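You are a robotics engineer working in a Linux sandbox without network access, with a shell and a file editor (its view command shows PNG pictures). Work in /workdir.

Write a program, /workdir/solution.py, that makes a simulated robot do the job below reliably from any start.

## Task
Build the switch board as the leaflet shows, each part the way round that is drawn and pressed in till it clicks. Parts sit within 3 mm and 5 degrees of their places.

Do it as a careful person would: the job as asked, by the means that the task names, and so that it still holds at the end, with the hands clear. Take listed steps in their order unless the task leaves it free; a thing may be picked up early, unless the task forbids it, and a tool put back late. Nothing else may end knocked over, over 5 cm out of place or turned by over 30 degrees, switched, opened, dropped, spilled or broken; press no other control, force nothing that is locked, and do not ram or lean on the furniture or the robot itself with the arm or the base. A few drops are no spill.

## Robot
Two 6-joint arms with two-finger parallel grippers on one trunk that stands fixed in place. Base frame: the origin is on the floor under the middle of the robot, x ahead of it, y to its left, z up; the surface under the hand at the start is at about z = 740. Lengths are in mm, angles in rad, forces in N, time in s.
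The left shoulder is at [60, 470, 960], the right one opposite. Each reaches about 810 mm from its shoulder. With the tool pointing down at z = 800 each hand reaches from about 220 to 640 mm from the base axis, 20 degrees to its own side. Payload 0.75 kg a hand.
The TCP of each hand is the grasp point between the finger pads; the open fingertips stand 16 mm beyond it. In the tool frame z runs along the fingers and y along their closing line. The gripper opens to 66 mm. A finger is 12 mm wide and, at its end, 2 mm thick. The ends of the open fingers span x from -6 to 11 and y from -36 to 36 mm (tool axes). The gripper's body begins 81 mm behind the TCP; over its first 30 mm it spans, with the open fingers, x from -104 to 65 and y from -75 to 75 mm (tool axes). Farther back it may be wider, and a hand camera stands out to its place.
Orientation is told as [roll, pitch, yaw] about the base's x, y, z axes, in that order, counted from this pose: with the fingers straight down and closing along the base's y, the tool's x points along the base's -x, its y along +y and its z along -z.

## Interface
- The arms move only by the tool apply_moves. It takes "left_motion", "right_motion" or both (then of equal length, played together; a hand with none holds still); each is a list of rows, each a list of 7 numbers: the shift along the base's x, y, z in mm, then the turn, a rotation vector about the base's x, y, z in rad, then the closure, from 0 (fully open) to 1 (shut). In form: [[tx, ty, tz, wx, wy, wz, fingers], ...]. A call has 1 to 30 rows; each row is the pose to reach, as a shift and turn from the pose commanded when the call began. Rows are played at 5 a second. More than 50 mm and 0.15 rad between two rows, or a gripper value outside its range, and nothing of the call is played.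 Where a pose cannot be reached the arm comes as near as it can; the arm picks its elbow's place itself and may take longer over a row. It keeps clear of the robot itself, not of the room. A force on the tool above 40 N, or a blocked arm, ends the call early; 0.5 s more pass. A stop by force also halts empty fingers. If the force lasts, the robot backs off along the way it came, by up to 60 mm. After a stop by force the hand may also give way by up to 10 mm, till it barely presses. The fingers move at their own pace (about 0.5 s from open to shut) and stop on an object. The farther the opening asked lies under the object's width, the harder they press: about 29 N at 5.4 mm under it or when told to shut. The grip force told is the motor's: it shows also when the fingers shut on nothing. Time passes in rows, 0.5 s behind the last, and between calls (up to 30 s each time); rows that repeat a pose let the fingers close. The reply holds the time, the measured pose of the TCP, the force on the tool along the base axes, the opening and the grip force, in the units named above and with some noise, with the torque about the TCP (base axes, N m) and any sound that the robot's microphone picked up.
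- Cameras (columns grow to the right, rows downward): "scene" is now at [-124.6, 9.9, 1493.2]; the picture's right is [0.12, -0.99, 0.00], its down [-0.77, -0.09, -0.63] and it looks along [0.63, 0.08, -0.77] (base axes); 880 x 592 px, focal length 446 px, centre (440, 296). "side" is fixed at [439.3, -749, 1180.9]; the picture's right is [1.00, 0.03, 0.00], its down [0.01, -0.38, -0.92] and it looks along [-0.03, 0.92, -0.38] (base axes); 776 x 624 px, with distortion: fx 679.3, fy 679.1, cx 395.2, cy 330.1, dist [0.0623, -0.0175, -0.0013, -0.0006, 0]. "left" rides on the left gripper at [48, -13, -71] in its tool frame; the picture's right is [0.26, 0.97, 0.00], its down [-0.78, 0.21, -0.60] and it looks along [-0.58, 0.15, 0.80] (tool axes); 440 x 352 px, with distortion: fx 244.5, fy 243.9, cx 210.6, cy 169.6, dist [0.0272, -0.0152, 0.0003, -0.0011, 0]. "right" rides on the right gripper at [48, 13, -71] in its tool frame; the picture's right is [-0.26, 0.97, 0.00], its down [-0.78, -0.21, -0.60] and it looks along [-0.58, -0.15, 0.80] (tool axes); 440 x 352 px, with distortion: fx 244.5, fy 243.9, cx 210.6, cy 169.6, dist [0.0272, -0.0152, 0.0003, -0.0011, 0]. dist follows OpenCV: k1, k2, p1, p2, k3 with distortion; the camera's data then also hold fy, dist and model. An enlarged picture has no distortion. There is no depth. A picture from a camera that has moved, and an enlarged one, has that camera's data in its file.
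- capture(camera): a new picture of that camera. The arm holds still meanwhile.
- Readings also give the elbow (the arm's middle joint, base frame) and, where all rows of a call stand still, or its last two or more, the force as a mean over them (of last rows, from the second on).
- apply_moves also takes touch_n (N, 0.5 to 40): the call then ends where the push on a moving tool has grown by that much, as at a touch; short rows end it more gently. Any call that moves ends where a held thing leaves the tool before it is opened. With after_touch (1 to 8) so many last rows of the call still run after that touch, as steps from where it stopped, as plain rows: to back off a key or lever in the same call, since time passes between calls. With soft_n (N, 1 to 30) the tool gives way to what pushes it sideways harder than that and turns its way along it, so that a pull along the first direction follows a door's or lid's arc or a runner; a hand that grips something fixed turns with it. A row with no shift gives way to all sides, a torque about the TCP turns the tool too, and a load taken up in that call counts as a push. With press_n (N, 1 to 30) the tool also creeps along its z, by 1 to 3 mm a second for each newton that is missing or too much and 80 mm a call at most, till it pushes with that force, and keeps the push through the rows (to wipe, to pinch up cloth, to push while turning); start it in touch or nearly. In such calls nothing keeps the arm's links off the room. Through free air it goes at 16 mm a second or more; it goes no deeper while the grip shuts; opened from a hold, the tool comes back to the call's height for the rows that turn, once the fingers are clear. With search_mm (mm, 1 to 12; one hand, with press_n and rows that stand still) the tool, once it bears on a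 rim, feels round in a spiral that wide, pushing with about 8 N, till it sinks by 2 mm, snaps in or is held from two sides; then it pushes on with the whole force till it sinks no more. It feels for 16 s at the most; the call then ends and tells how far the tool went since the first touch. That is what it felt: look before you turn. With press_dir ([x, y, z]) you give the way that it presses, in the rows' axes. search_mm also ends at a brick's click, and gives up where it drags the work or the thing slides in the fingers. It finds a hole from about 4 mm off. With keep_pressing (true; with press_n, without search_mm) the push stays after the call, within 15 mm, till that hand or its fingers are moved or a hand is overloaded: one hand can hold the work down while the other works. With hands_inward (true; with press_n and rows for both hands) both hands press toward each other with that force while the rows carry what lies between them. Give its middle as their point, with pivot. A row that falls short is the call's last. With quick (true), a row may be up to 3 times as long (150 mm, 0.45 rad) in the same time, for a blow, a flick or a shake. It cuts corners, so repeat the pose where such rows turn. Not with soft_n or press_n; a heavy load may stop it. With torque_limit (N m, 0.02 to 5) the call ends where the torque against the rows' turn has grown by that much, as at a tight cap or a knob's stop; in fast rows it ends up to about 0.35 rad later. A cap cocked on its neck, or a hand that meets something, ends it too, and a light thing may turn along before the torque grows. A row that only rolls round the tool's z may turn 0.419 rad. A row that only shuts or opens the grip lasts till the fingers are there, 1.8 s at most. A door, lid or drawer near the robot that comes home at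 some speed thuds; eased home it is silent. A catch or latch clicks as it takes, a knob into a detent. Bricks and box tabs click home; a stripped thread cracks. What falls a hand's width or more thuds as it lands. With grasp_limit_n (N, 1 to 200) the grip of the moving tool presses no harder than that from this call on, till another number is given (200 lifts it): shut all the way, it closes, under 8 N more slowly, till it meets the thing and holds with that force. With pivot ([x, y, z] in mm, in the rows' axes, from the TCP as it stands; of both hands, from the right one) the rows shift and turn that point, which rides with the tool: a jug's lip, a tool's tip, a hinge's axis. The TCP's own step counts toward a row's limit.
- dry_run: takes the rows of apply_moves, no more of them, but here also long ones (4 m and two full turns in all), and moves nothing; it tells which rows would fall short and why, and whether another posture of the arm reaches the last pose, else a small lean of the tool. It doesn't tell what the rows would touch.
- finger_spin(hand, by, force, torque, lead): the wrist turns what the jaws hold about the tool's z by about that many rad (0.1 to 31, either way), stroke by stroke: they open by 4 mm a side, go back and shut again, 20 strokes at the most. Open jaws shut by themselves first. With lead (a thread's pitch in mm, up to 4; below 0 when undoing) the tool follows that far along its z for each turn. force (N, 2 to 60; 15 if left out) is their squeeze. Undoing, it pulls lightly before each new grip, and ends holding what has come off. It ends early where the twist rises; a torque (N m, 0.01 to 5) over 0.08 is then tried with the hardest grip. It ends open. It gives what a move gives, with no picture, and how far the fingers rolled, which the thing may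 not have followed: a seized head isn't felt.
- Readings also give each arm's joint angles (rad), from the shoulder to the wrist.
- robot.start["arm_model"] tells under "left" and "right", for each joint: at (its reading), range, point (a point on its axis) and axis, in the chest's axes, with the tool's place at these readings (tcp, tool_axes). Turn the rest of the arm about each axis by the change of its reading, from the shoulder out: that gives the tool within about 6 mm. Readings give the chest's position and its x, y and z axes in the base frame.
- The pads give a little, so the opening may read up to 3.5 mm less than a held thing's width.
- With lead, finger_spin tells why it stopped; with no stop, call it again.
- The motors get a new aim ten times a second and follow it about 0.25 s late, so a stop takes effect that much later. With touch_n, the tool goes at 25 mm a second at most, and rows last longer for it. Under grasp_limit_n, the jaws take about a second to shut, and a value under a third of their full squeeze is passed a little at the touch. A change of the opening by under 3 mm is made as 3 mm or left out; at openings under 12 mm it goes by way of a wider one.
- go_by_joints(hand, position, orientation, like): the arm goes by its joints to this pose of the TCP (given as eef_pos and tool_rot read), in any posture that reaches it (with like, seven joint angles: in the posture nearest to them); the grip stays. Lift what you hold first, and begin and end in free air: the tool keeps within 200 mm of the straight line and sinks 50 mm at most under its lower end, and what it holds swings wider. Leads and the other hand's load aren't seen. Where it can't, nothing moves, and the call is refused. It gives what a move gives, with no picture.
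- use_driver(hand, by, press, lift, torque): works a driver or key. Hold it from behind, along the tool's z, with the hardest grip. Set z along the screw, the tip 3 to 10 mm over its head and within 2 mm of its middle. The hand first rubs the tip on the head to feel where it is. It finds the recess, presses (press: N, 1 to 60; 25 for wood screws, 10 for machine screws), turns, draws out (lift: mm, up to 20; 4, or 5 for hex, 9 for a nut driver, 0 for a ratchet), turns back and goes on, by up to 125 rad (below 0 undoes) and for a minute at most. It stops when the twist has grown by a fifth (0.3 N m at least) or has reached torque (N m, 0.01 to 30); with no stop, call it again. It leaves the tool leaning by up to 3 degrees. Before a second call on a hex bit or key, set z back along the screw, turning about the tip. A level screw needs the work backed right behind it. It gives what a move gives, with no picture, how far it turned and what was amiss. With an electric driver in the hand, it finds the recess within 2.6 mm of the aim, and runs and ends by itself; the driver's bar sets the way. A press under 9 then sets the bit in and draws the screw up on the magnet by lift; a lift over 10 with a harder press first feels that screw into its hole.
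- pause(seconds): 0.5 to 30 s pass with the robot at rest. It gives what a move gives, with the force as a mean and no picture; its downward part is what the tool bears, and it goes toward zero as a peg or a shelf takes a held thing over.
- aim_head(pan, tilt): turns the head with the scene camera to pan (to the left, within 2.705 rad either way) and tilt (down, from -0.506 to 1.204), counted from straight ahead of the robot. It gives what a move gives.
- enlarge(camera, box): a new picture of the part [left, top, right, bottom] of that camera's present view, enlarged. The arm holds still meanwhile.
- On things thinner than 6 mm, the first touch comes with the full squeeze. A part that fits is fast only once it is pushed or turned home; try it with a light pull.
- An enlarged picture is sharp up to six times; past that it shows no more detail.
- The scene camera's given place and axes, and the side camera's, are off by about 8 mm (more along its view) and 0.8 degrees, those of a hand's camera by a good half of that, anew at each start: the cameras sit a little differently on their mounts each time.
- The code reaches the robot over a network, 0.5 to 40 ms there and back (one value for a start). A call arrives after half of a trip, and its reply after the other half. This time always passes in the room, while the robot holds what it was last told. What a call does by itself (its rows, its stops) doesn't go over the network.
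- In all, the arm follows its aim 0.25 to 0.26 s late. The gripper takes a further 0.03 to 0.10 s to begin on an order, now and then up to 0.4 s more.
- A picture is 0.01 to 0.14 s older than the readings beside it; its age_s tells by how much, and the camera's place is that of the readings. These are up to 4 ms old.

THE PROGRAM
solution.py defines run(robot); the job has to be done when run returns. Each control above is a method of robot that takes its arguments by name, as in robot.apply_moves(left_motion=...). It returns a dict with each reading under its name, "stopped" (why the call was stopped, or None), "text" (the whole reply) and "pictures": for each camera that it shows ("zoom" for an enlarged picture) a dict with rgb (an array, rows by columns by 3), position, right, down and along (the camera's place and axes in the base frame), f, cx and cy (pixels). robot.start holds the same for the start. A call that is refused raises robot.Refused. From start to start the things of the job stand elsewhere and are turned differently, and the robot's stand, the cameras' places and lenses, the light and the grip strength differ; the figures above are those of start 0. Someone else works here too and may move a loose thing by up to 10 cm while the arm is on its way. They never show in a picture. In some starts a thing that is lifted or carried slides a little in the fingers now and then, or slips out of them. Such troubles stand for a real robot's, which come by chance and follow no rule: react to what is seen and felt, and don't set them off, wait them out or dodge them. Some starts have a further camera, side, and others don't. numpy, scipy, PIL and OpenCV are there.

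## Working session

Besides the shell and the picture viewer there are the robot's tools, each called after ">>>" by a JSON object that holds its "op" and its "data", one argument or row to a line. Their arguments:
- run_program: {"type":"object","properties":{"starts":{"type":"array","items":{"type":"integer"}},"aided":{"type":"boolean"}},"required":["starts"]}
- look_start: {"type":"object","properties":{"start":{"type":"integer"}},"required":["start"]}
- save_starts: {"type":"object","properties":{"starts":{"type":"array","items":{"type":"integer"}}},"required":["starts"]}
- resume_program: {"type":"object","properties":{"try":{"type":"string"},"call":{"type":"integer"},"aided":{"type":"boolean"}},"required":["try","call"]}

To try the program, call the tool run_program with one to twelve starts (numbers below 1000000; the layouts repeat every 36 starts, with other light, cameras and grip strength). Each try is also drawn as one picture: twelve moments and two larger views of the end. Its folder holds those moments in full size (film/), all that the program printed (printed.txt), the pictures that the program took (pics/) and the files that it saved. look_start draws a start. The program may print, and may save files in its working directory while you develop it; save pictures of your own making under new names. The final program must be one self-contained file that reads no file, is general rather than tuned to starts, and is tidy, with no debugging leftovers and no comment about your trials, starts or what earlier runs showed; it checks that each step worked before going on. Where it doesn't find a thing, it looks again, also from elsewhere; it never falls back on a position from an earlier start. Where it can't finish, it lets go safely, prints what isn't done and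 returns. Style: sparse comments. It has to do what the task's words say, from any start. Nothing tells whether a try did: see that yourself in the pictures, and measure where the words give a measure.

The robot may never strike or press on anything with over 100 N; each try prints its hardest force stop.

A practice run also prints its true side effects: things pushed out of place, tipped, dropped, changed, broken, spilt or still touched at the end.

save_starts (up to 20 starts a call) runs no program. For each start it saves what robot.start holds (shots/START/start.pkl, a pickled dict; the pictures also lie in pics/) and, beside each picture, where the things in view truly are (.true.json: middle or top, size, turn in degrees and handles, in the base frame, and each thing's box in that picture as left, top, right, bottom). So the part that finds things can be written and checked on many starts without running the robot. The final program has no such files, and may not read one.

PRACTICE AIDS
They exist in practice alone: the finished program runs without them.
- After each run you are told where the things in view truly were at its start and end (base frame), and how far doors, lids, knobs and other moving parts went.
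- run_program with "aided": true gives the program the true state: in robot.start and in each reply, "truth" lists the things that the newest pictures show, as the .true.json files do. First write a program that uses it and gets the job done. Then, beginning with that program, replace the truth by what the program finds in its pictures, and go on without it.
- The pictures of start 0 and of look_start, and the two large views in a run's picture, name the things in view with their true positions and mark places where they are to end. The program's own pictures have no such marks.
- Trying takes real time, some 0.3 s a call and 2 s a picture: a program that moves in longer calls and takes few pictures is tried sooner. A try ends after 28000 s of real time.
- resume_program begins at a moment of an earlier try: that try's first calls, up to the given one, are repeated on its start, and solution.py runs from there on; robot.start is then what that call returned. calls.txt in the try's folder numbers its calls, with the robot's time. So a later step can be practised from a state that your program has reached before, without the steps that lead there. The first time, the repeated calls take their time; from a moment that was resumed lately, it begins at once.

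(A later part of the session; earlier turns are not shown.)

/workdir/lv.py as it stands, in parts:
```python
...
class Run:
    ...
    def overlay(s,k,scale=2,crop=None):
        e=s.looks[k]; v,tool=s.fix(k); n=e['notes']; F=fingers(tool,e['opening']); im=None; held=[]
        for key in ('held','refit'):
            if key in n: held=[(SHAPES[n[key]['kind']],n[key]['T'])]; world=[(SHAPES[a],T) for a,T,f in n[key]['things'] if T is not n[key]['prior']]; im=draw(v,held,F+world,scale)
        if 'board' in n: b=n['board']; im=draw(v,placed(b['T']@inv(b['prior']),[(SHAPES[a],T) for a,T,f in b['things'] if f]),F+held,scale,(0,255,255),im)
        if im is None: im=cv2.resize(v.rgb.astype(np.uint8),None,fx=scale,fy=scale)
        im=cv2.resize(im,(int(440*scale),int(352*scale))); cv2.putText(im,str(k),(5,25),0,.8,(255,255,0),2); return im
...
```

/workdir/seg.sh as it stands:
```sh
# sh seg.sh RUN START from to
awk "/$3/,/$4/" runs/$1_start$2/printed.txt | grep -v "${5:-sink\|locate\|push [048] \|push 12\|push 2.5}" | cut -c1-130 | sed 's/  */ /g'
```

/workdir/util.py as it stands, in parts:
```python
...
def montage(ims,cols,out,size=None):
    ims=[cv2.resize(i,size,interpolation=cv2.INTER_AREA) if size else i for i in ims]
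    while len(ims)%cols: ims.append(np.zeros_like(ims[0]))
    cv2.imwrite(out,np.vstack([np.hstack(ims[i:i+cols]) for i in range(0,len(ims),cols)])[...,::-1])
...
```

>>> {"op": "run_program", "data": {
  "starts": [37,39,40,43,45,47,48,58]
}}

```text
start 37: the program ran to its end; ended at 1491 s after 1010 calls; force stops 0; side effects: none; picture: runs/022_start37/film.png
truly, at the start (base frame, mm): neutral link middle [327.0, -180.0, 751.0], turned -64.0 degrees; earth link middle [287.0, 117.0, 751.0], turned -91.0 degrees; grid frame middle [585.0, 486.0, 758.0], turned -152.0 degrees; three-pin outlet middle [319.0, 43.0, 754.0], turned 99.0 degrees; three-pin outlet middle [375.0, 242.0, 754.0], turned 21.0 degrees; fan regulator middle [333.0, 623.0, 759.0], turned -19.0 degrees; light switch middle [271.0, 539.0, 756.0], turned -2.0 degrees; light switch middle [600.0, 285.0, 756.0], turned 20.0 degrees; light switch middle [298.0, 412.0, 756.0], turned 28.0 degrees; light switch middle [302.0, 242.0, 756.0], turned 109.0 degrees; light switch middle [398.0, -126.0, 756.0], turned 95.0 degrees; light switch middle [343.0, -259.0, 756.0], turned -141.0 degrees; fuse base middle [354.0, 161.0, 754.0], turned 150.0 degrees; neon indicator middle [339.0, 511.0, 754.0], turned 49.0 degrees; bell push middle [320.0, -86.0, 756.0], turned 172.0 degrees; aerial outlet middle [369.0, 365.0, 757.0], turned -5.0 degrees
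truly, at the end (base frame, mm): neutral link middle [506.0, 185.0, 761.0], turned -90.0 degrees; earth link middle [506.0, 95.0, 761.0], turned 90.0 degrees; grid frame middle [506.0, 140.0, 797.0], turned -90.0 degrees; three-pin outlet middle [551.0, 140.0, 793.0], turned -90.0 degrees; three-pin outlet middle [550.0, 208.0, 793.0], turned -90.0 degrees; fan regulator middle [461.0, 140.0, 798.0], turned 90.0 degrees; light switch middle [460.0, 219.0, 795.0], turned -89.0 degrees; light switch middle [551.0, 174.0, 795.0], turned 90.0 degrees; light switch middle [460.0, 196.0, 795.0], turned -90.0 degrees; light switch middle [551.0, 106.0, 795.0], turned -90.0 degrees; light switch middle [461.0, 106.0, 795.0], turned 90.0 degrees; light switch middle [461.0, 61.0, 795.0], turned 90.0 degrees; fuse base middle [551.0, 84.0, 793.0], turned 90.0 degrees; neon indicator middle [551.0, 61.0, 793.0], turned -90.0 degrees; bell push middle [461.0, 174.0, 795.0], turned 90.0 degrees; aerial outlet middle [461.0, 84.0, 795.0], turned 90.0 degrees
                                                                                                                                                                                                                                                                                                                                                                                                                                                                                                                                                                                                                                                                                                                                                                                                                                                                                                                                                                                                                                                                                                                                                                                                                                                                                                                                                                                        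                                                                                                                                                                                                                                                                                                                                                                                                                                                                                                                                                                                                                                                                                                                                                                                                                                                                                                                                                                                                                                                                                                                                                                    
MB 373 cpu 212 t 1491.3
not done: [] 0

start 39: the program ran to its end; ended at 1743 s after 1120 calls; force stops 0; side effects: none; picture: runs/022_start39/film.png
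truly, at the start (base frame, mm): neutral link middle [577.0, -156.0, 751.0], turned 177.0 degrees; earth link middle [398.0, 362.0, 751.0], turned -22.0 degrees; grid frame middle [584.0, 323.0, 758.0], turned -23.0 degrees; three-pin outlet middle [299.0, 145.0, 754.0], turned -169.0 degrees; three-pin outlet middle [356.0, -183.0, 754.0], turned -91.0 degrees; fan regulator middle [294.0, 372.0, 759.0], turned 35.0 degrees; light switch middle [329.0, 298.0, 756.0], turned -71.0 degrees; light switch middle [303.0, -106.0, 756.0], turned -65.0 degrees; light switch middle [308.0, 59.0, 756.0], turned -133.0 degrees; light switch middle [505.0, 155.0, 756.0], turned -108.0 degrees; light switch middle [292.0, -373.0, 756.0], turned -16.0 degrees; light switch middle [376.0, -304.0, 756.0], turned 106.0 degrees; fuse base middle [365.0, -24.0, 754.0], turned -19.0 degrees; neon indicator middle [443.0, 150.0, 754.0], turned 93.0 degrees; bell push middle [346.0, -369.0, 756.0], turned -35.0 degrees; aerial outlet middle [298.0, -271.0, 757.0], turned 158.0 degrees
truly, at the end (base frame, mm): neutral link middle [504.0, 35.0, 761.0], turned 90.0 degrees; earth link middle [504.0, -55.0, 761.0], turned 90.0 degrees; grid frame middle [504.0, -10.0, 797.0], turned -90.0 degrees; three-pin outlet middle [549.0, 58.0, 793.0], turned -90.0 degrees; three-pin outlet middle [549.0, -10.0, 793.0], turned -90.0 degrees; fan regulator middle [459.0, -10.0, 798.0], turned 90.0 degrees; light switch middle [549.0, 24.0, 795.0], turned 90.0 degrees; light switch middle [459.0, -44.0, 795.0], turned -90.0 degrees; light switch middle [459.0, 69.0, 795.0], turned 90.0 degrees; light switch middle [459.0, 46.0, 795.0], turned -90.0 degrees; light switch middle [549.0, -44.0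, 795.0], turned 90.0 degrees; light switch middle [459.0, -89.0, 795.0], turned -90.0 degrees; fuse base middle [549.0, -66.0, 793.0], turned 90.0 degrees; neon indicator middle [549.0, -89.0, 793.0], turned -90.0 degrees; bell push middle [459.0, 24.0, 795.0], turned -90.0 degrees; aerial outlet middle [459.0, -66.0, 795.0], turned 90.0 degrees
                                                                                                                                                                                                                                                                                                                                                                                                                                                                                                                                                                                                                                                                                                                                                                                                                                                                                                                                                                                                                                                                                                                                                                                                                                                                                                                                                                                                                                                                                                                                                                                                                                                                                                                                                                                                                                                                                                                                                                                                                                                                                                                                   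                                                                                                                                                                                                                                                                                                                                                                                                                         
MB 416 cpu 248 t 1743.3
not done: [] 0

start 40: the program ran to its end; ended at 2293 s after 1515 calls; force stops 0; side effects: none; picture: runs/022_start40/film.png
truly, at the start (base frame, mm): neutral link middle [354.0, -257.0, 751.0], turned 30.0 degrees; earth link middle [462.0, 284.0, 751.0], turned -88.0 degrees; grid frame middle [580.0, 275.0, 758.0], turned -90.0 degrees; three-pin outlet middle [395.0, 8.0, 754.0], turned -148.0 degrees; three-pin outlet middle [440.0, -289.0, 754.0], turned -102.0 degrees; fan regulator middle [460.0, 427.0, 759.0], turned -64.0 degrees; light switch middle [403.0, 225.0, 756.0], turned -101.0 degrees; light switch middle [352.0, 145.0, 756.0], turned -141.0 degrees; light switch middle [384.0, 393.0, 756.0], turned -165.0 degrees; light switch middle [428.0, 142.0, 756.0], turned -119.0 degrees; light switch middle [390.0, -70.0, 756.0], turned 70.0 degrees; light switch middle [354.0, -333.0, 756.0], turned -162.0 degrees; fuse base middle [389.0, -199.0, 754.0], turned -80.0 degrees; neon indicator middle [345.0, -130.0, 754.0], turned 160.0 degrees; bell push middle [436.0, -411.0, 756.0], turned 61.0 degrees; aerial outlet middle [314.0, 3.0, 757.0], turned -171.0 degrees
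truly, at the end (base frame, mm): neutral link middle [555.0, 35.0, 761.0], turned 90.0 degrees; earth link middle [555.0, -55.0, 761.0], turned -90.0 degrees; grid frame middle [555.0, -10.0, 797.0], turned -90.0 degrees; three-pin outlet middle [600.0, 58.0, 793.0], turned -90.0 degrees; three-pin outlet middle [600.0, -10.0, 793.0], turned -90.0 degrees; fan regulator middle [510.0, -10.0, 798.0], turned 90.0 degrees; light switch middle [510.0, -88.0, 794.0], turned -91.0 degrees; light switch middle [510.0, 69.0, 795.0], turned -90.0 degrees; light switch middle [600.0, 24.0, 795.0], turned 90.0 degrees; light switch middle [510.0, -43.0, 795.0], turned -90.0 degrees; light switch middle [510.0, 47.0, 795.0], turned 90.0 degrees; light switch middle [600.0, -43.0, 795.0], turned -90.0 degrees; fuse base middle [600.0, -66.0, 793.0], turned 90.0 degrees; neon indicator middle [600.0, -88.0, 793.0], turned -90.0 degrees; bell push middle [510.0, 24.0, 795.0], turned -90.0 degrees; aerial outlet middle [510.0, -66.0, 795.0], turned -90.0 degrees
                                                                                                                                                                                                                                                                                                                                                                                                                                                                                                                                                                                                                                                                                                                                                                                                                                                                                                                                                                                                                                                                                                                                                                                                                                                                                                                                                                                      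                                                                                                                                                                                                                                                                                                                                                                                                                                                                                                                                                                                                                                                                                                                                                                                                                                                                                                                                                                                                                                                                                                                                                                      
MB 385 cpu 317 t 2292.6
not done: [] 0

start 43: the program ran to its end; ended at 1512 s after 1048 calls; force stops 0; side effects: none; picture: runs/022_start43/film.png
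truly, at the start (base frame, mm): neutral link middle [326.0, -371.0, 751.0], turned -24.0 degrees; earth link middle [285.0, -119.0, 751.0], turned 116.0 degrees; grid frame middle [565.0, 44.0, 758.0], turned -85.0 degrees; three-pin outlet middle [371.0, -193.0, 754.0], turned -118.0 degrees; three-pin outlet middle [295.0, -440.0, 754.0], turned -88.0 degrees; fan regulator middle [327.0, 50.0, 759.0], turned 110.0 degrees; light switch middle [400.0, 29.0, 756.0], turned 16.0 degrees; light switch middle [338.0, -599.0, 756.0], turned 165.0 degrees; light switch middle [281.0, 230.0, 756.0], turned 18.0 degrees; light switch middle [313.0, -262.0, 756.0], turned 58.0 degrees; light switch middle [397.0, -654.0, 756.0], turned 98.0 degrees; light switch middle [297.0, -510.0, 756.0], turned -9.0 degrees; fuse base middle [667.0, -302.0, 754.0], turned 21.0 degrees; neon indicator middle [399.0, 97.0, 754.0], turned -168.0 degrees; bell push middle [383.0, -424.0, 756.0], turned -83.0 degrees; aerial outlet middle [394.0, -87.0, 757.0], turned 124.0 degrees
truly, at the end (base frame, mm): neutral link middle [506.0, -214.0, 761.0], turned -90.0 degrees; earth link middle [506.0, -304.0, 761.0], turned 90.0 degrees; grid frame middle [506.0, -259.0, 797.0], turned -90.0 degrees; three-pin outlet middle [551.0, -259.0, 793.0], turned -90.0 degrees; three-pin outlet middle [550.0, -192.0, 793.0], turned -90.0 degrees; fan regulator middle [461.0, -260.0, 798.0], turned -90.0 degrees; light switch middle [460.0, -181.0, 795.0], turned -90.0 degrees; light switch middle [551.0, -293.0, 795.0], turned 91.0 degrees; light switch middle [461.0, -338.0, 795.0], turned 90.0 degrees; light switch middle [550.0, -225.0, 795.0], turned -90.0 degrees; light switch middle [460.0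, -203.0, 795.0], turned -89.0 degrees; light switch middle [461.0, -293.0, 795.0], turned 90.0 degrees; fuse base middle [551.0, -315.0, 793.0], turned 90.0 degrees; neon indicator middle [551.0, -338.0, 793.0], turned -90.0 degrees; bell push middle [460.0, -226.0, 795.0], turned -89.0 degrees; aerial outlet middle [461.0, -316.0, 795.0], turned 90.0 degrees
                                                                                                                                                                                                                                                                                                                                                                                                                                                                                                                                                                                                                                                                                                                                                                                                                                                                                                                                                                                                                                                                                                                                                                                                                                                                                                                                                                                                                                                                                                                                                                                                                                                                                                                                                                                                                                                                                                                                                                                                                                                                                                                     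                                                                                                                                                                                                                                                                                                                                                                                                                                       
MB 429 cpu 237 t 1511.6
not done: [] 0

start 45: the program ran to its end; ended at 997 s after 679 calls; force stops 4, the hardest at 40 N; side effects: none; picture: runs/022_start45/film.png
truly, at the start (base frame, mm): neutral link middle [391.0, -112.0, 751.0], turned 15.0 degrees; earth link middle [419.0, 448.0, 751.0], turned 83.0 degrees; grid frame middle [530.0, 425.0, 758.0], turned -90.0 degrees; three-pin outlet middle [327.0, 420.0, 754.0], turned 108.0 degrees; three-pin outlet middle [319.0, -235.0, 754.0], turned -36.0 degrees; fan regulator middle [308.0, 315.0, 759.0], turned 120.0 degrees; light switch middle [363.0, 502.0, 756.0], turned 162.0 degrees; light switch middle [282.0, 97.0, 756.0], turned -11.0 degrees; light switch middle [581.0, 286.0, 756.0], turned -96.0 degrees; light switch middle [309.0, -40.0, 756.0], turned -111.0 degrees; light switch middle [295.0, -168.0, 756.0], turned -107.0 degrees; light switch middle [352.0, 48.0, 756.0], turned 75.0 degrees; fuse base middle [501.0, 278.0, 754.0], turned -132.0 degrees; neon indicator middle [390.0, 294.0, 754.0], turned 88.0 degrees; bell push middle [396.0, -161.0, 756.0], turned -105.0 degrees; aerial outlet middle [392.0, -48.0, 757.0], turned 144.0 degrees
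truly, at the end (base frame, mm): neutral link middle [505.0, 184.0, 761.0], turned -90.0 degrees; earth link middle [505.0, 94.0, 761.0], turned -90.0 degrees; grid frame middle [525.0, 139.0, 796.0], turned -91.0 degrees; three-pin outlet middle [327.0, 420.0, 754.0], turned 108.0 degrees; three-pin outlet middle [319.0, -235.0, 754.0], turned -36.0 degrees; fan regulator middle [308.0, 315.0, 759.0], turned 120.0 degrees; light switch middle [363.0, 502.0, 756.0], turned 162.0 degrees; light switch middle [282.0, 97.0, 756.0], turned -11.0 degrees; light switch middle [581.0, 286.0, 756.0], turned -96.0 degrees; light switch middle [309.0, -40.0, 756.0], turned -111.0 degrees; light switch middle [295.0, -168.0, 756.0], turned -107.0 degrees; light switch middle [352.0, 48.0, 756.0], turned 75.0 degrees; fuse base middle [501.0, 278.0, 754.0], turned -132.0 degrees; neon indicator middle [390.0, 294.0, 754.0], turned 88.0 degrees; bell push middle [396.0, -161.0, 756.0], turned -105.0 degrees; aerial outlet middle [392.0, -48.0, 757.0], turned 144.0 degrees
                                                                                                                                                                                                                                                                                                                                                                                                                                                                                                                                                                                                                                                                                                                                                                                                                                                                                                                                                                                                                                                                                                                                                                                                                                                                                                                                                                         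                                                                                                                                                                                                                                                                                                                                                                                                                                                                                                                                                                                                                                                                                                                                                                                                                                                                                                                                                                                            
MB 402 cpu 120 t 996.8
not done: ['frame', 'outlet', 'outlet', 'regulator', 'switch', 'switch', 'switch', 'switch', 'switch', 'switch', 'fuse base', 'neon', 'aerial outlet', 'bell push', 'fuse carrier', 'knob', 'cover'] 0

start 47: the program ran to its end; ended at 1555 s after 1048 calls; force stops 0; side effects: none; picture: runs/022_start47/film.png
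truly, at the start (base frame, mm): neutral link middle [367.0, -128.0, 751.0], turned 71.0 degrees; earth link middle [288.0, 180.0, 751.0], turned 16.0 degrees; grid frame middle [597.0, 504.0, 758.0], turned 161.0 degrees; three-pin outlet middle [310.0, 232.0, 754.0], turned -93.0 degrees; three-pin outlet middle [294.0, -37.0, 754.0], turned -96.0 degrees; fan regulator middle [442.0, 311.0, 759.0], turned 132.0 degrees; light switch middle [306.0, 323.0, 756.0], turned 101.0 degrees; light switch middle [386.0, 161.0, 756.0], turned 49.0 degrees; light switch middle [378.0, 42.0, 756.0], turned 174.0 degrees; light switch middle [306.0, 24.0, 756.0], turned 93.0 degrees; light switch middle [292.0, -238.0, 756.0], turned -29.0 degrees; light switch middle [303.0, -176.0, 756.0], turned 67.0 degrees; fuse base middle [298.0, 100.0, 754.0], turned -74.0 degrees; neon indicator middle [556.0, 299.0, 754.0], turned 26.0 degrees; bell push middle [391.0, -50.0, 756.0], turned 117.0 degrees; aerial outlet middle [313.0, 373.0, 757.0], turned 61.0 degrees
truly, at the end (base frame, mm): neutral link middle [504.0, 185.0, 761.0], turned -90.0 degrees; earth link middle [504.0, 95.0, 761.0], turned -91.0 degrees; grid frame middle [504.0, 140.0, 797.0], turned -90.0 degrees; three-pin outlet middle [549.0, 207.0, 793.0], turned -90.0 degrees; three-pin outlet middle [549.0, 140.0, 793.0], turned -90.0 degrees; fan regulator middle [459.0, 139.0, 798.0], turned -90.0 degrees; light switch middle [549.0, 106.0, 795.0], turned -90.0 degrees; light switch middle [459.0, 218.0, 795.0], turned -90.0 degrees; light switch middle [459.0, 196.0, 795.0], turned -91.0 degrees; light switch middle [549.0, 173.0, 795.0], turned 90.0 degrees; light switch middle [459.0, 106.0, 795.0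], turned -90.0 degrees; light switch middle [460.0, 61.0, 795.0], turned -90.0 degrees; fuse base middle [549.0, 83.0, 793.0], turned 90.0 degrees; neon indicator middle [550.0, 61.0, 793.0], turned 90.0 degrees; bell push middle [459.0, 173.0, 795.0], turned 90.0 degrees; aerial outlet middle [459.0, 83.0, 795.0], turned 90.0 degrees
                                                                                                                                                                                                                                                                                                                                                                                                                                                                                                                                                                                                                                                                                                                                                                                                                                                                                                                                                                                                                                                                                                                                                                                                                                                                                                                                                                                                                                                                                                                                                                                                                                                                                                                                                                                                                                                                                                                                                                                                                                                                                                                                              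                                                                                                                                                                                                                                                                                                                                                                                                              
MB 349 cpu 229 t 1554.7
not done: [] 0

start 48: the program ran to its end; ended at 1812 s after 1142 calls; force stops 0; side effects: none; picture: runs/022_start48/film.png
truly, at the start (base frame, mm): neutral link middle [614.0, -101.0, 751.0], turned 149.0 degrees; earth link middle [370.0, 28.0, 751.0], turned 83.0 degrees; grid frame middle [614.0, 308.0, 758.0], turned -90.0 degrees; three-pin outlet middle [330.0, 149.0, 754.0], turned -90.0 degrees; three-pin outlet middle [324.0, -338.0, 754.0], turned 125.0 degrees; fan regulator middle [365.0, 294.0, 759.0], turned 124.0 degrees; light switch middle [482.0, 227.0, 756.0], turned 24.0 degrees; light switch middle [406.0, -136.0, 756.0], turned 86.0 degrees; light switch middle [335.0, 210.0, 756.0], turned -92.0 degrees; light switch middle [332.0, 94.0, 756.0], turned 96.0 degrees; light switch middle [346.0, -47.0, 756.0], turned 55.0 degrees; light switch middle [452.0, -258.0, 756.0], turned 167.0 degrees; fuse base middle [415.0, -52.0, 754.0], turned 2.0 degrees; neon indicator middle [338.0, 365.0, 754.0], turned -147.0 degrees; bell push middle [384.0, -205.0, 756.0], turned -16.0 degrees; aerial outlet middle [412.0, 128.0, 757.0], turned 105.0 degrees
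truly, at the end (base frame, mm): neutral link middle [554.0, 86.0, 761.0], turned 90.0 degrees; earth link middle [554.0, -4.0, 761.0], turned 90.0 degrees; grid frame middle [554.0, 41.0, 797.0], turned -90.0 degrees; three-pin outlet middle [599.0, 41.0, 793.0], turned -90.0 degrees; three-pin outlet middle [599.0, 108.0, 793.0], turned -90.0 degrees; fan regulator middle [509.0, 41.0, 798.0], turned -90.0 degrees; light switch middle [599.0, 7.0, 795.0], turned 90.0 degrees; light switch middle [509.0, 7.0, 795.0], turned 90.0 degrees; light switch middle [509.0, 119.0, 795.0], turned 90.0 degrees; light switch middle [599.0, 74.0, 795.0], turned -90.0 degrees; light switch middle [509.0, 97.0, 795.0], turned 90.0 degrees; light switch middle [509.0, -38.0, 795.0], turned 90.0 degrees; fuse base middle [599.0, -16.0, 793.0], turned -90.0 degrees; neon indicator middle [599.0, -38.0, 793.0], turned 90.0 degrees; bell push middle [509.0, 74.0, 795.0], turned -90.0 degrees; aerial outlet middle [509.0, -16.0, 795.0], turned 90.0 degrees
                                                                                                                                                                                                                                                                                                                                                                                                                                                                                                                                                                                                                                                                                                                                                                                                                                                                                                                                                                                                                                                                                                                                                                                                                                                                                                                                                                                                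                                                                                                                                                                                                                                                                                                                                                                                                                                                                                                                                                                                                                                                                                                                                                                                                                                                                                                                                                                                                                                                                                                                                                            
MB 411 cpu 256 t 1812.3
not done: [] 0

start 58: the program ran to its end; ended at 1926 s after 1266 calls; force stops 0; side effects: none; picture: runs/022_start58/film.png
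truly, at the start (base frame, mm): neutral link middle [302.0, -382.0, 751.0], turned 97.0 degrees; earth link middle [458.0, 193.0, 751.0], turned -114.0 degrees; grid frame middle [596.0, 349.0, 758.0], turned 173.0 degrees; three-pin outlet middle [367.0, 144.0, 754.0], turned 161.0 degrees; three-pin outlet middle [380.0, -198.0, 754.0], turned -132.0 degrees; fan regulator middle [428.0, 369.0, 759.0], turned 75.0 degrees; light switch middle [535.0, 121.0, 756.0], turned 76.0 degrees; light switch middle [319.0, 37.0, 756.0], turned -172.0 degrees; light switch middle [388.0, 209.0, 756.0], turned -124.0 degrees; light switch middle [454.0, -232.0, 756.0], turned -127.0 degrees; light switch middle [339.0, -123.0, 756.0], turned 131.0 degrees; light switch middle [341.0, -57.0, 756.0], turned 94.0 degrees; fuse base middle [375.0, 5.0, 754.0], turned -8.0 degrees; neon indicator middle [426.0, 437.0, 754.0], turned -109.0 degrees; bell push middle [364.0, -347.0, 756.0], turned 94.0 degrees; aerial outlet middle [406.0, -50.0, 757.0], turned 73.0 degrees
truly, at the end (base frame, mm): neutral link middle [554.0, 35.0, 761.0], turned -90.0 degrees; earth link middle [554.0, -55.0, 761.0], turned -90.0 degrees; grid frame middle [554.0, -10.0, 797.0], turned -89.0 degrees; three-pin outlet middle [599.0, 58.0, 793.0], turned -89.0 degrees; three-pin outlet middle [599.0, -10.0, 793.0], turned -89.0 degrees; fan regulator middle [509.0, -11.0, 798.0], turned -89.0 degrees; light switch middle [510.0, -89.0, 795.0], turned -90.0 degrees; light switch middle [509.0, 68.0, 795.0], turned -89.0 degrees; light switch middle [509.0, 46.0, 795.0], turned 90.0 degrees; light switch middle [600.0, -43.0, 795.0], turned 91.0 degrees; light switch middle [510.0, -44.0, 795.0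], turned -89.0 degrees; light switch middle [599.0, 24.0, 795.0], turned 90.0 degrees; fuse base middle [600.0, -66.0, 793.0], turned -89.0 degrees; neon indicator middle [600.0, -88.0, 793.0], turned 91.0 degrees; bell push middle [509.0, 23.0, 795.0], turned -89.0 degrees; aerial outlet middle [510.0, -67.0, 795.0], turned 91.0 degrees
                                                                                                                                                                                                                                                                                                                                                                                                                                                                                                                                                                                                                                                                                                                                                                                                                                                                                                                                                                                                                                                                                                                                                                                                                                                                                                                                                                                                                                                                                                                                                                                                                                                                                                                                                                                                                                                                                                                                                                                                                                                                                                                                           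                                                                                                                                                                                                                                                                                                                                                                                                                 
MB 384 cpu 263 t 1926.0
not done: [] 0
```

```bash
cd /workdir; sh seg.sh 022 45 'STEP frame' 'xxxx' 'xxxx' | head -120
```

```text
STEP frame [0. 0.]
CARRY frame left cost 0.03 w 11 tilt -15 tip 0 [0. 0. 4.] spare 127,78 FINAL t 269.3
locate left 0.8 637 11 [ 0.3 -0.6 0.3] [0.1 0.1 0.1]
 fit frame 0.81 [-0.1 0.1 -0.1 -0.1 -0.1 -0.1]
 at grip [ 1.1 0.2 -0.3 0.4 -0.5 0.2]
 opening 11.0 of 11.4
locate left 0.28 109 10 [ 0.1 -0. 1. ] [ 0. 0.1 -0. ]
locate left 0.45 83 49 [-2.1 0.3 -8.8] [ 0.2 7. -0.2]
 held 0.8 [-0.4 -0.1 -0. -0. -0. -0. ] open 11.0
 board 0.41 98 [-0.8 0. -2.1 0.2 -0.1 0. ]
 sink [ 2.7 -1.2 15. ]
 sink [ 0.2 -1.1 12.3]
 sink [ 0.9 -0.5 9.1]
 sink [0.8 0.1 5.7]
 sink [-0.3 1.2 1.6]
 sink [-0.1 1.3 -3.5]
 sink [-1.2 1.6 -8.3]
 held 0.8 [-0.4 -0.1 -0.1 -0.1 -0. -0. ] open 11.0
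 there (0, 0) [-1.1 1.5 -1.2 -0.3 -0.6 0.1] low 1.5 True
 let go 10.0
 press left tilt 15 spare 77
locate left 0.71 1219 24 [ 0.2 0.7 11.7] [-0.7 -2.7 0. ]
locate left 0.71 1218 54 [ 0.2 0.8 11.7] [-0.7 -2.7 0. ]
 fit frame 0.86 [ 0. -0. 0. -0.1 0.1 -0. ]
 push 4 [ 0.9 -0. 2.6 -0.2 -0.2 0.1] [17.4 -9.2 1.4]
 push 8 [ 0.8 0. 2.4 0. -0.2 0.3] [-10.4 7.3 9. ]
 push 12 [ 0.8 -0.1 2.2 0. -0.1 0.2] [-9.3 7.4 13.3]
 push 15 [ 0.8 -0.1 2.2 0.1 -0. 0.1] [-11.5 7.6 16.9]
 push 18 [0.8 0. 2.2 0.2 0. 0.1] [-6.7 4.4 17.4]
 push 21 [0.7 0. 2.1 0.1 0.1 0.1] [ 1.4 0. 21.8]
 push 24 [ 0.6 0. 2.1 0.1 0.1 -0.1] [-2.4 0.9 24. ]
 push 27 [ 0.7 0.1 2.1 0.1 0.1 -0.1] [-10.3 5.3 25.5]
 push 30 [ 0.5 0.2 2.1 0.1 0.2 -0.1] [-7.8 5.5 26.8]
 press left tilt 15 spare 69
locate left 0.68 939 12 [-1. -0. -0.2] [ 0. -0.1 -0. ]
 fit frame 0.75 [ 0.2 -0.1 0. -0. 0. 0. ]
 push 4 [ 0.8 -0.2 2.1 -0.1 -0.2 -0. ] [ 5.1 -3.2 10.5]
 push 8 [ 0.7 -0.2 2.2 -0. -0.2 -0. ] [-9.1 8.2 9.8]
 push 12 [ 0.7 -0.2 2.2 0.2 0. -0. ] [-8.3 8.3 12.5]
 push 15 [ 0.8 -0.3 2.1 0.1 0. -0.1] [ 0.5 -0.8 19.7]
 push 18 [ 0.7 -0.1 2. 0.2 0.1 -0.1] [ 8.3 -6.8 21.4]
 push 21 [0.6 0. 2.1 0.3 0.2 0.1] [-9. 8.7 18.6]
 push 24 [ 0.8 -0.1 2. 0.4 0.2 0. ] [-11.6 11.1 25.2]
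 push 27 [ 0.8 -0.1 2. 0.4 0.2 0. ] [-10.2 8.1 26.8]
 push 30 [ 0.9 -0. 1.9 0.3 0.3 0.1] [-4.1 2.1 31.2]
 press left tilt 15 spare 88
locate left 0.63 940 11 [-0.4 -0.2 0. ] [-0.1 0. -0. ]
 fit frame 0.7 [ 0.2 0.1 -0. 0. -0. 0. ]
 push 4 [-0.2 0.7 2.3 0.2 -0.2 -0.1] [-9.7 6.8 5.4]
 push 8 [-0.3 0.9 2.1 0.2 -0.1 -0.1] [-7.9 6.3 9. ]
 push 12 [-0.3 0.8 2. 0.3 0.1 -0.1] [-6.6 5.2 13.6]
 push 15 [-0.1 0.8 1.9 0.5 0.1 -0.1] [-3.9 3.3 18.2]
 push 18 [-0.2 0.9 1.9 0.7 0.3 -0.2] [-9.9 7.5 18.6]
 push 21 [ 0. 1. 1.7 0.6 0.3 -0.2] [10. -6.7 27. ]
 push 24 [ 0. 1.1 1.7 0.6 0.4 -0.2] [ 5.2 -3.7 26.7]
 push 27 [ 0. 1.1 1.7 0.6 0.4 -0.2] [ 1.6 -0.3 30.1]
 push 30 [-0.2 1.2 1.8 0.6 0.5 -0.2] [-4.7 4. 27.9]
 press left tilt 15 spare 76
locate left 0.51 1459 11 [-0.9 -0.3 0. ] [ 0.3 -0.2 0.2]
 fit frame 0.78 [ 0.3 0. 0.1 0.1 0.1 -0.1]
 push 4 [ 0.2 0.1 2.3 -0.1 -0.2 -0.1] [ 7.5 -3.2 11. ]
 push 8 [ 0.1 0.1 2.3 0.1 -0.1 -0. ] [-11.1 6.6 9.8]
 push 12 [ 0. 0.2 2.3 0.1 0.1 -0.1] [-8.5 5.9 12.8]
 push 15 [ 0.2 0.2 2.2 -0. 0.2 -0.1] [-0.4 1. 19.5]
 push 18 [ 0.2 0.1 2.1 0.2 0.4 -0.3] [-12.7 9.2 18.8]
 push 21 [ 0.2 0.2 2.1 0.3 0.6 -0.3] [-11.5 7.6 19.8]
 push 24 [ 0.3 0.1 1.9 0.3 0.6 -0.3] [14.2 -9. 29.5]
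 push 27 [ 0.3 0.3 2. 0.3 0.5 -0.2] [15.3 -9.5 31.1]
 push 30 [ 0.2 0.3 2. 0.3 0.5 -0.2] [ 6.4 -3.3 31.4]
 press left tilt 15 spare 69
locate left 0.67 1331 11 [-0.1 0. 0.2] [-0. 0.1 0. ]
 fit frame 0.81 [ 0.1 0. -0.1 0. -0.1 -0. ]
 push 4 [ 1.4 -0.4 2.3 -0.1 -0.3 -0.4] [ 16.4 -12.1 1. ]
 push 8 [ 1.3 -0.3 2.2 0.1 -0.3 0. ] [-10.6 9.6 8.8]
 push 12 [ 1.3 -0.2 2. 0.1 -0.3 0. ] [ 6.1 -5.6 15.2]
 push 15 [ 1.4 -0.2 1.9 0.1 -0.3 0. ] [12.1 -8.4 18.7]
 push 18 [ 1.2 -0.2 2. 0.1 -0.2 -0.1] [-6.9 7.1 16.7]
 push 21 [ 1.1 -0.1 2. 0.2 -0.2 -0.1] [-5.2 5.2 18.2]
 push 24 [ 1.1 -0. 1.9 0.4 -0. -0.3] [-8. 7.5 20.6]
 push 27 [ 0.9 0.2 1.7 0.4 0.1 -0.3] [-7.9 5.9 22.7]
 push 30 [ 0.8 0.3 1.7 0.6 0.3 -0. ] [-10.4 9. 26.6]
 press left tilt 15 spare 87
locate left 0.7 1084 10 [-1. -0.2 0.3] [ 0.1 -0. 0.3]
 fit frame 0.81 [ 0.6 0.1 -0.2 -0. -0. -0.2]
 push 4 [ 0.5 -0. 2.1 0. -0.4 0.1] [-9.9 8.4 6. ]
 push 8 [ 0.4 0.1 1.9 -0. 0.1 -0.1] [-10.2 6.6 11. ]
 push 12 [ 0.4 0.2 1.9 0.2 0.2 -0.1] [-7.4 5.5 12.7]
 push 15 [ 0.3 0.2 1.7 0.3 0.1 -0.2] [ 2.3 -2.3 19.5]
 push 18 [0.4 0.2 1.8 0.4 0.2 0.1] [-8.7 8. 19. ]
 push 21 [0.4 0.3 1.8 0.4 0.2 0.1] [ 5.5 -4. 23.5]
 push 24 [0.4 0.3 1.7 0.4 0.2 0.1] [ 8.1 -4.4 26.4]
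 push 27 [0.3 0.5 1.7 0.4 0.4 0. ] [-4. 2.6 25.4]
 push 30 [ 0.3 0.4 1.6 0.5 0.4 -0.1] [ 5.6 -3.8 29. ]
 press left tilt 15 spare 42
locate left 0.5 1626 11 [-1.2 0.1 -0.1] [0.2 0. 0.1]
 fit frame 0.8 [ 0.6 -0.1 0.1 0.2 0. -0.1]
 push 4 [-0.2 0.1 2.5 0. -0. 0.2] [ 9.8 -3. 15.3]
 push 8 [-0.4 0.2 2.6 0. 0. 0.2] [-15.4 11. 13.9]
 push 12 [-0.2 0.1 2.7 0. -0. 0.2] [-8.4 5.7 16.2]
 push 15 [-0.2 0.1 2.5 0.1 0.1 0.2] [-12.2 6.5 19.2]
 push 18 [-0.1 0.2 2.4 0.1 0. 0.1] [ 1. -0.1 23.5]
 push 21 [-0.1 0.3 2.3 0.2 0.3 0.1] [-18.3 10.5 23.7]
 push 24 [-0. 0.3 2.3 0.2 0.2 -0. ] [-13.5 9.1 27.6]
 push 27 [-0. 0.3 2.1 0.2 0.3 -0. ] [-6.4 5.9 32.8]
 push 30 [0.1 0.2 2.1 0.2 0.4 0.2] [-18.4 11.8 34. ]
 press left tilt 30 spare 44
locate left 0.75 1069 11 [-1.3 0.6 -0.1] [-0.1 0.1 0.1]
 fit frame 0.81 [ 0.7 -0.3 -0.1 0.1 -0.1 -0. ]
 push 4 [ 0.7 -0.4 2.4 -0.2 -0.3 -0.3] [ 12.6 -14.8 2.5]
 push 8 [ 0.8 -0.9 2.1 -0.1 0.1 -0.3] [-8. 5.2 11.5]
 push 12 [ 1.3 -0.9 2. 0. 0.1 -0. ] [-9.6 7.9 17.7]
 push 15 [ 1.5 -0.8 1.8 0.1 -0. -0. ] [-10.2 6.1 21.2]
 push 18 [ 1.6 -0.9 1.8 0. 0.1 -0. ] [-18.8 16.3 22.7]
 push 21 [ 1.7 -0.8 1.7 -0. 0.1 -0. ] [ 2.3 -6.5 27.2]
 push 24 [ 1.7 -0.7 1.7 0. 0.1 -0. ] [-2.5 0.6 28.9]
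 push 27 [ 1.9 -0.8 1.7 -0. -0.1 -0.1] [-12.6 11.9 30. ]
 push 30 [ 2. -0.9 1.7 0. -0. -0.3] [-13.8 12.1 31.8]
 press left tilt 15 spare 84
locate left 0.69 1310 11 [-2.3 -0.4 0.1] [ 0. -0.1 -0. ]
 fit frame 0.82 [ 1.1 0.1 -0.2 -0. 0.1 0. ]
```

```bash
cd /workdir && export OMP_NUM_THREADS=1 OPENBLAS_NUM_THREADS=1; sh seg.sh 022 45 'STEP frame' 'xxxx' 'sink\|push [048] \|push 1[258]\|push 2[147]' | sed -n '42,130p'; python3 - <<'EOF'
from lv import *
R=Run('022_start45'); ks=[e['k'] for e in R.looks if e['tag'] in('insert','press') and e.get('time',0)>280]
montage([R.overlay(k,1) for k in ks[:7]+ks[12:13]+ks[-1:]],3,'tmp/m.png')
EOF
```

```text
 push 30 [0.1 0.2 2.1 0.2 0.4 0.2] [-18.4 11.8 34. ]
 press left tilt 30 spare 44
locate left 0.75 1069 11 [-1.3 0.6 -0.1] [-0.1 0.1 0.1]
 fit frame 0.81 [ 0.7 -0.3 -0.1 0.1 -0.1 -0. ]
 push 30 [ 2. -0.9 1.7 0. -0. -0.3] [-13.8 12.1 31.8]
 press left tilt 15 spare 84
locate left 0.69 1310 11 [-2.3 -0.4 0.1] [ 0. -0.1 -0. ]
 fit frame 0.82 [ 1.1 0.1 -0.2 -0. 0.1 0. ]
 push 30 [-0.4 0.4 1.6 0.4 0.7 -0.3] [ 2.5 -1.6 30.6]
 press left tilt 0 spare 36
locate left 0.71 1036 10 [-1.2 -0.2 -0.2] [ 0. -0.2 -0. ]
 fit frame 0.82 [ 0.5 0.1 0.1 0. 0.2 -0. ]
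 push 30 [0.1 0. 2.2 0.1 0.3 0.2] [-14. 10.1 25.8]
 press left tilt 44 spare 68
locate left 0.66 1153 11 [-0.4 -0.2 -0.2] [ 0. -0.2 0.1]
 fit frame 0.78 [ 0.1 0.1 0.1 -0. 0.1 -0.1]
time_s: 634.5
left_eef_pos: [526.5, 149.8, 825.0]
left_tool_rot: [0.016, 0.778, 1.351]
left_contact_force: [1.4, -0.4, 0.6]
left_mean force: [-19.7, 8.13, 35.38]
left_torque: [-0.12, 0.02, 0.0]
left_opening: 0.2
left_grip_force: 0.4
left_joint angles: [0.353, 0.871, 0.0, 1.189, 0.867, 1.157, 1.299]
 [0.4 0.9 1.2 0.9 1.2 1.3] press
STOP stopped in row 3 (left hand): the force on the tool passed its limit at 40 N (the readings are from after the stop); the comm
 press left tilt 30 spare 42
locate left 0.76 1102 11 [-1.8 0.6 -0.2] [ 0. -0. -0.]
 fit frame 0.81 [ 1. -0.4 -0.1 -0. 0. 0. ]
time_s: 660.1
left_eef_pos: [520.0, 141.6, 824.8]
left_tool_rot: [0.01, -0.513, 0.814]
left_contact_force: [-8.2, 7.4, 0.6]
left_mean force: [-18.19, 14.48, 33.86]
left_torque: [-0.16, -0.13, -0.08]
left_opening: 0.0
left_grip_force: 0.0
left_joint angles: [0.794, 0.935, 0.0, 0.946, -0.529, 1.33, 1. [ 0.8 0.9 0.9 -0.5 1.3 1.8] press
STOP stopped in row 3 (left hand): the force on the tool passed its limit at 40 N (the readings are from after the stop); the comm
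 press left tilt 40 spare 135
locate left 0.7 841 11 [-1.8 0.3 0.2] [-0. -0. 0.]
 fit frame 0.72 [ 0.9 -0.1 -0.3 0. 0. -0. ]
 push 30 [ 0.9 -0.4 2.2 0.4 0.1 -0.2] [-6.3 3. 31.9]
 press left tilt 48 spare 149
locate left 0.65 1411 11 [-1.3 0.1 0.4] [-0.1 0.1 0. ]
 fit frame 0.75 [ 0.8 -0. -0.3 0.1 -0. -0. ]
 push 30 [ 1.2 -3.3 1.7 -0. 0.2 -1.2] [-4.3 5.2 31.8]
 press left tilt 40 spare 101
locate left 0.58 1414 11 [-1.3 0.7 -0.3] [ 0. -0.2 0.1]
 fit frame 0.86 [ 0.6 -0.3 0.2 0.2 0.2 -0.1]
 push 30 [ 1.3 -0.3 2.5 0.1 -0.1 0.2] [-4.1 3.6 33.5]
 press left tilt 0 spare 34
locate left 0.53 1364 10 [-0.9 0.5 -0. ] [ 0.1 -0.1 0. ]
 fit frame 0.73 [ 0.4 -0.5 0. 0.2 0. 0.1]
 push 30 [ 1.2 -0.3 1.8 0.5 0.6 0.2] [ 6.8 -4.5 36.1]
 press left tilt 48 spare 142
locate left 0.72 1285 11 [-0.3 0.2 0.2] [-0. -0.1 0. ]
 fit frame 0.88 [ 0.1 -0.1 -0.1 0. 0.1 -0. ]
 press left tilt 0 spare 33
locate left 0.66 910 10 [-0.6 0.5 -0.3] [-0.1 0. 0. ]
 fit frame 0.71 [ 0.3 -0.2 0.1 0.1 0. -0. ]
time_s: 837.3
left_eef_pos: [525.9, 142.0, 824.6]
left_tool_rot: [-0.009, 0.014, 0.029]
left_contact_force: [9.1, -6.9, 1.2]
left_mean force: [-18.54, 13.65, 30.6]
left_torque: [0.26, 0.33, -0.02]
left_opening: 0.0
left_grip_force: 0.1
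left_joint angles: [0.609, 0.942, 0.0, 0.841, 0.016, 1.363, 0.63 [0.6 0.9 0.8 0. 1.4 0.6] press
STOP stopped in row 3 (left hand): the force on the tool passed its limit at 40 N (the readings are from after the stop); the comm
 press left tilt 0 spare 34
locate left 0.46 1744 10 [-1.5 -1. 0.4] [0.2 0. 0.1]
 fit frame 0.88 [ 0.9 0.4 -0. 0.2 0.1 -0.2]
 push 30 [-1.2 -0.3 2. 0.3 0.6 -0. ] [-21.7 12.9 29.7]
 press left tilt 0 spare 35
locate left 0.58 1485 10 [-2.9 0.9 -0.2] [-0.2 -0.1 -0. ]
 fit frame 0.84 [ 1.8 -0.5 0. 0.2 0.1 0. ]
time_s: 896.6
left_eef_pos: [522.5, 139.5, 824.5]
left_tool_rot: [0.0, -0.031, -2.587]
left_contact_force: [10.2, -8.3, 2.2]
left_mean force: [-17.43, 12.25, 30.37]
left_torque: [0.2, 0.35, 0.01]
left_opening: 0.0
left_grip_force: 0.0
left_joint angles: [0.611, 0.944, 0.0, 0.84, 0.028, 1.37, -1.983] [ 0.6 0.9 0.8 0. 1.4 -2. ] press
STOP stopped in row 3 (left hand): the force on the tool passed its limit at 40 N (the readings are from after the stop); the comm
```

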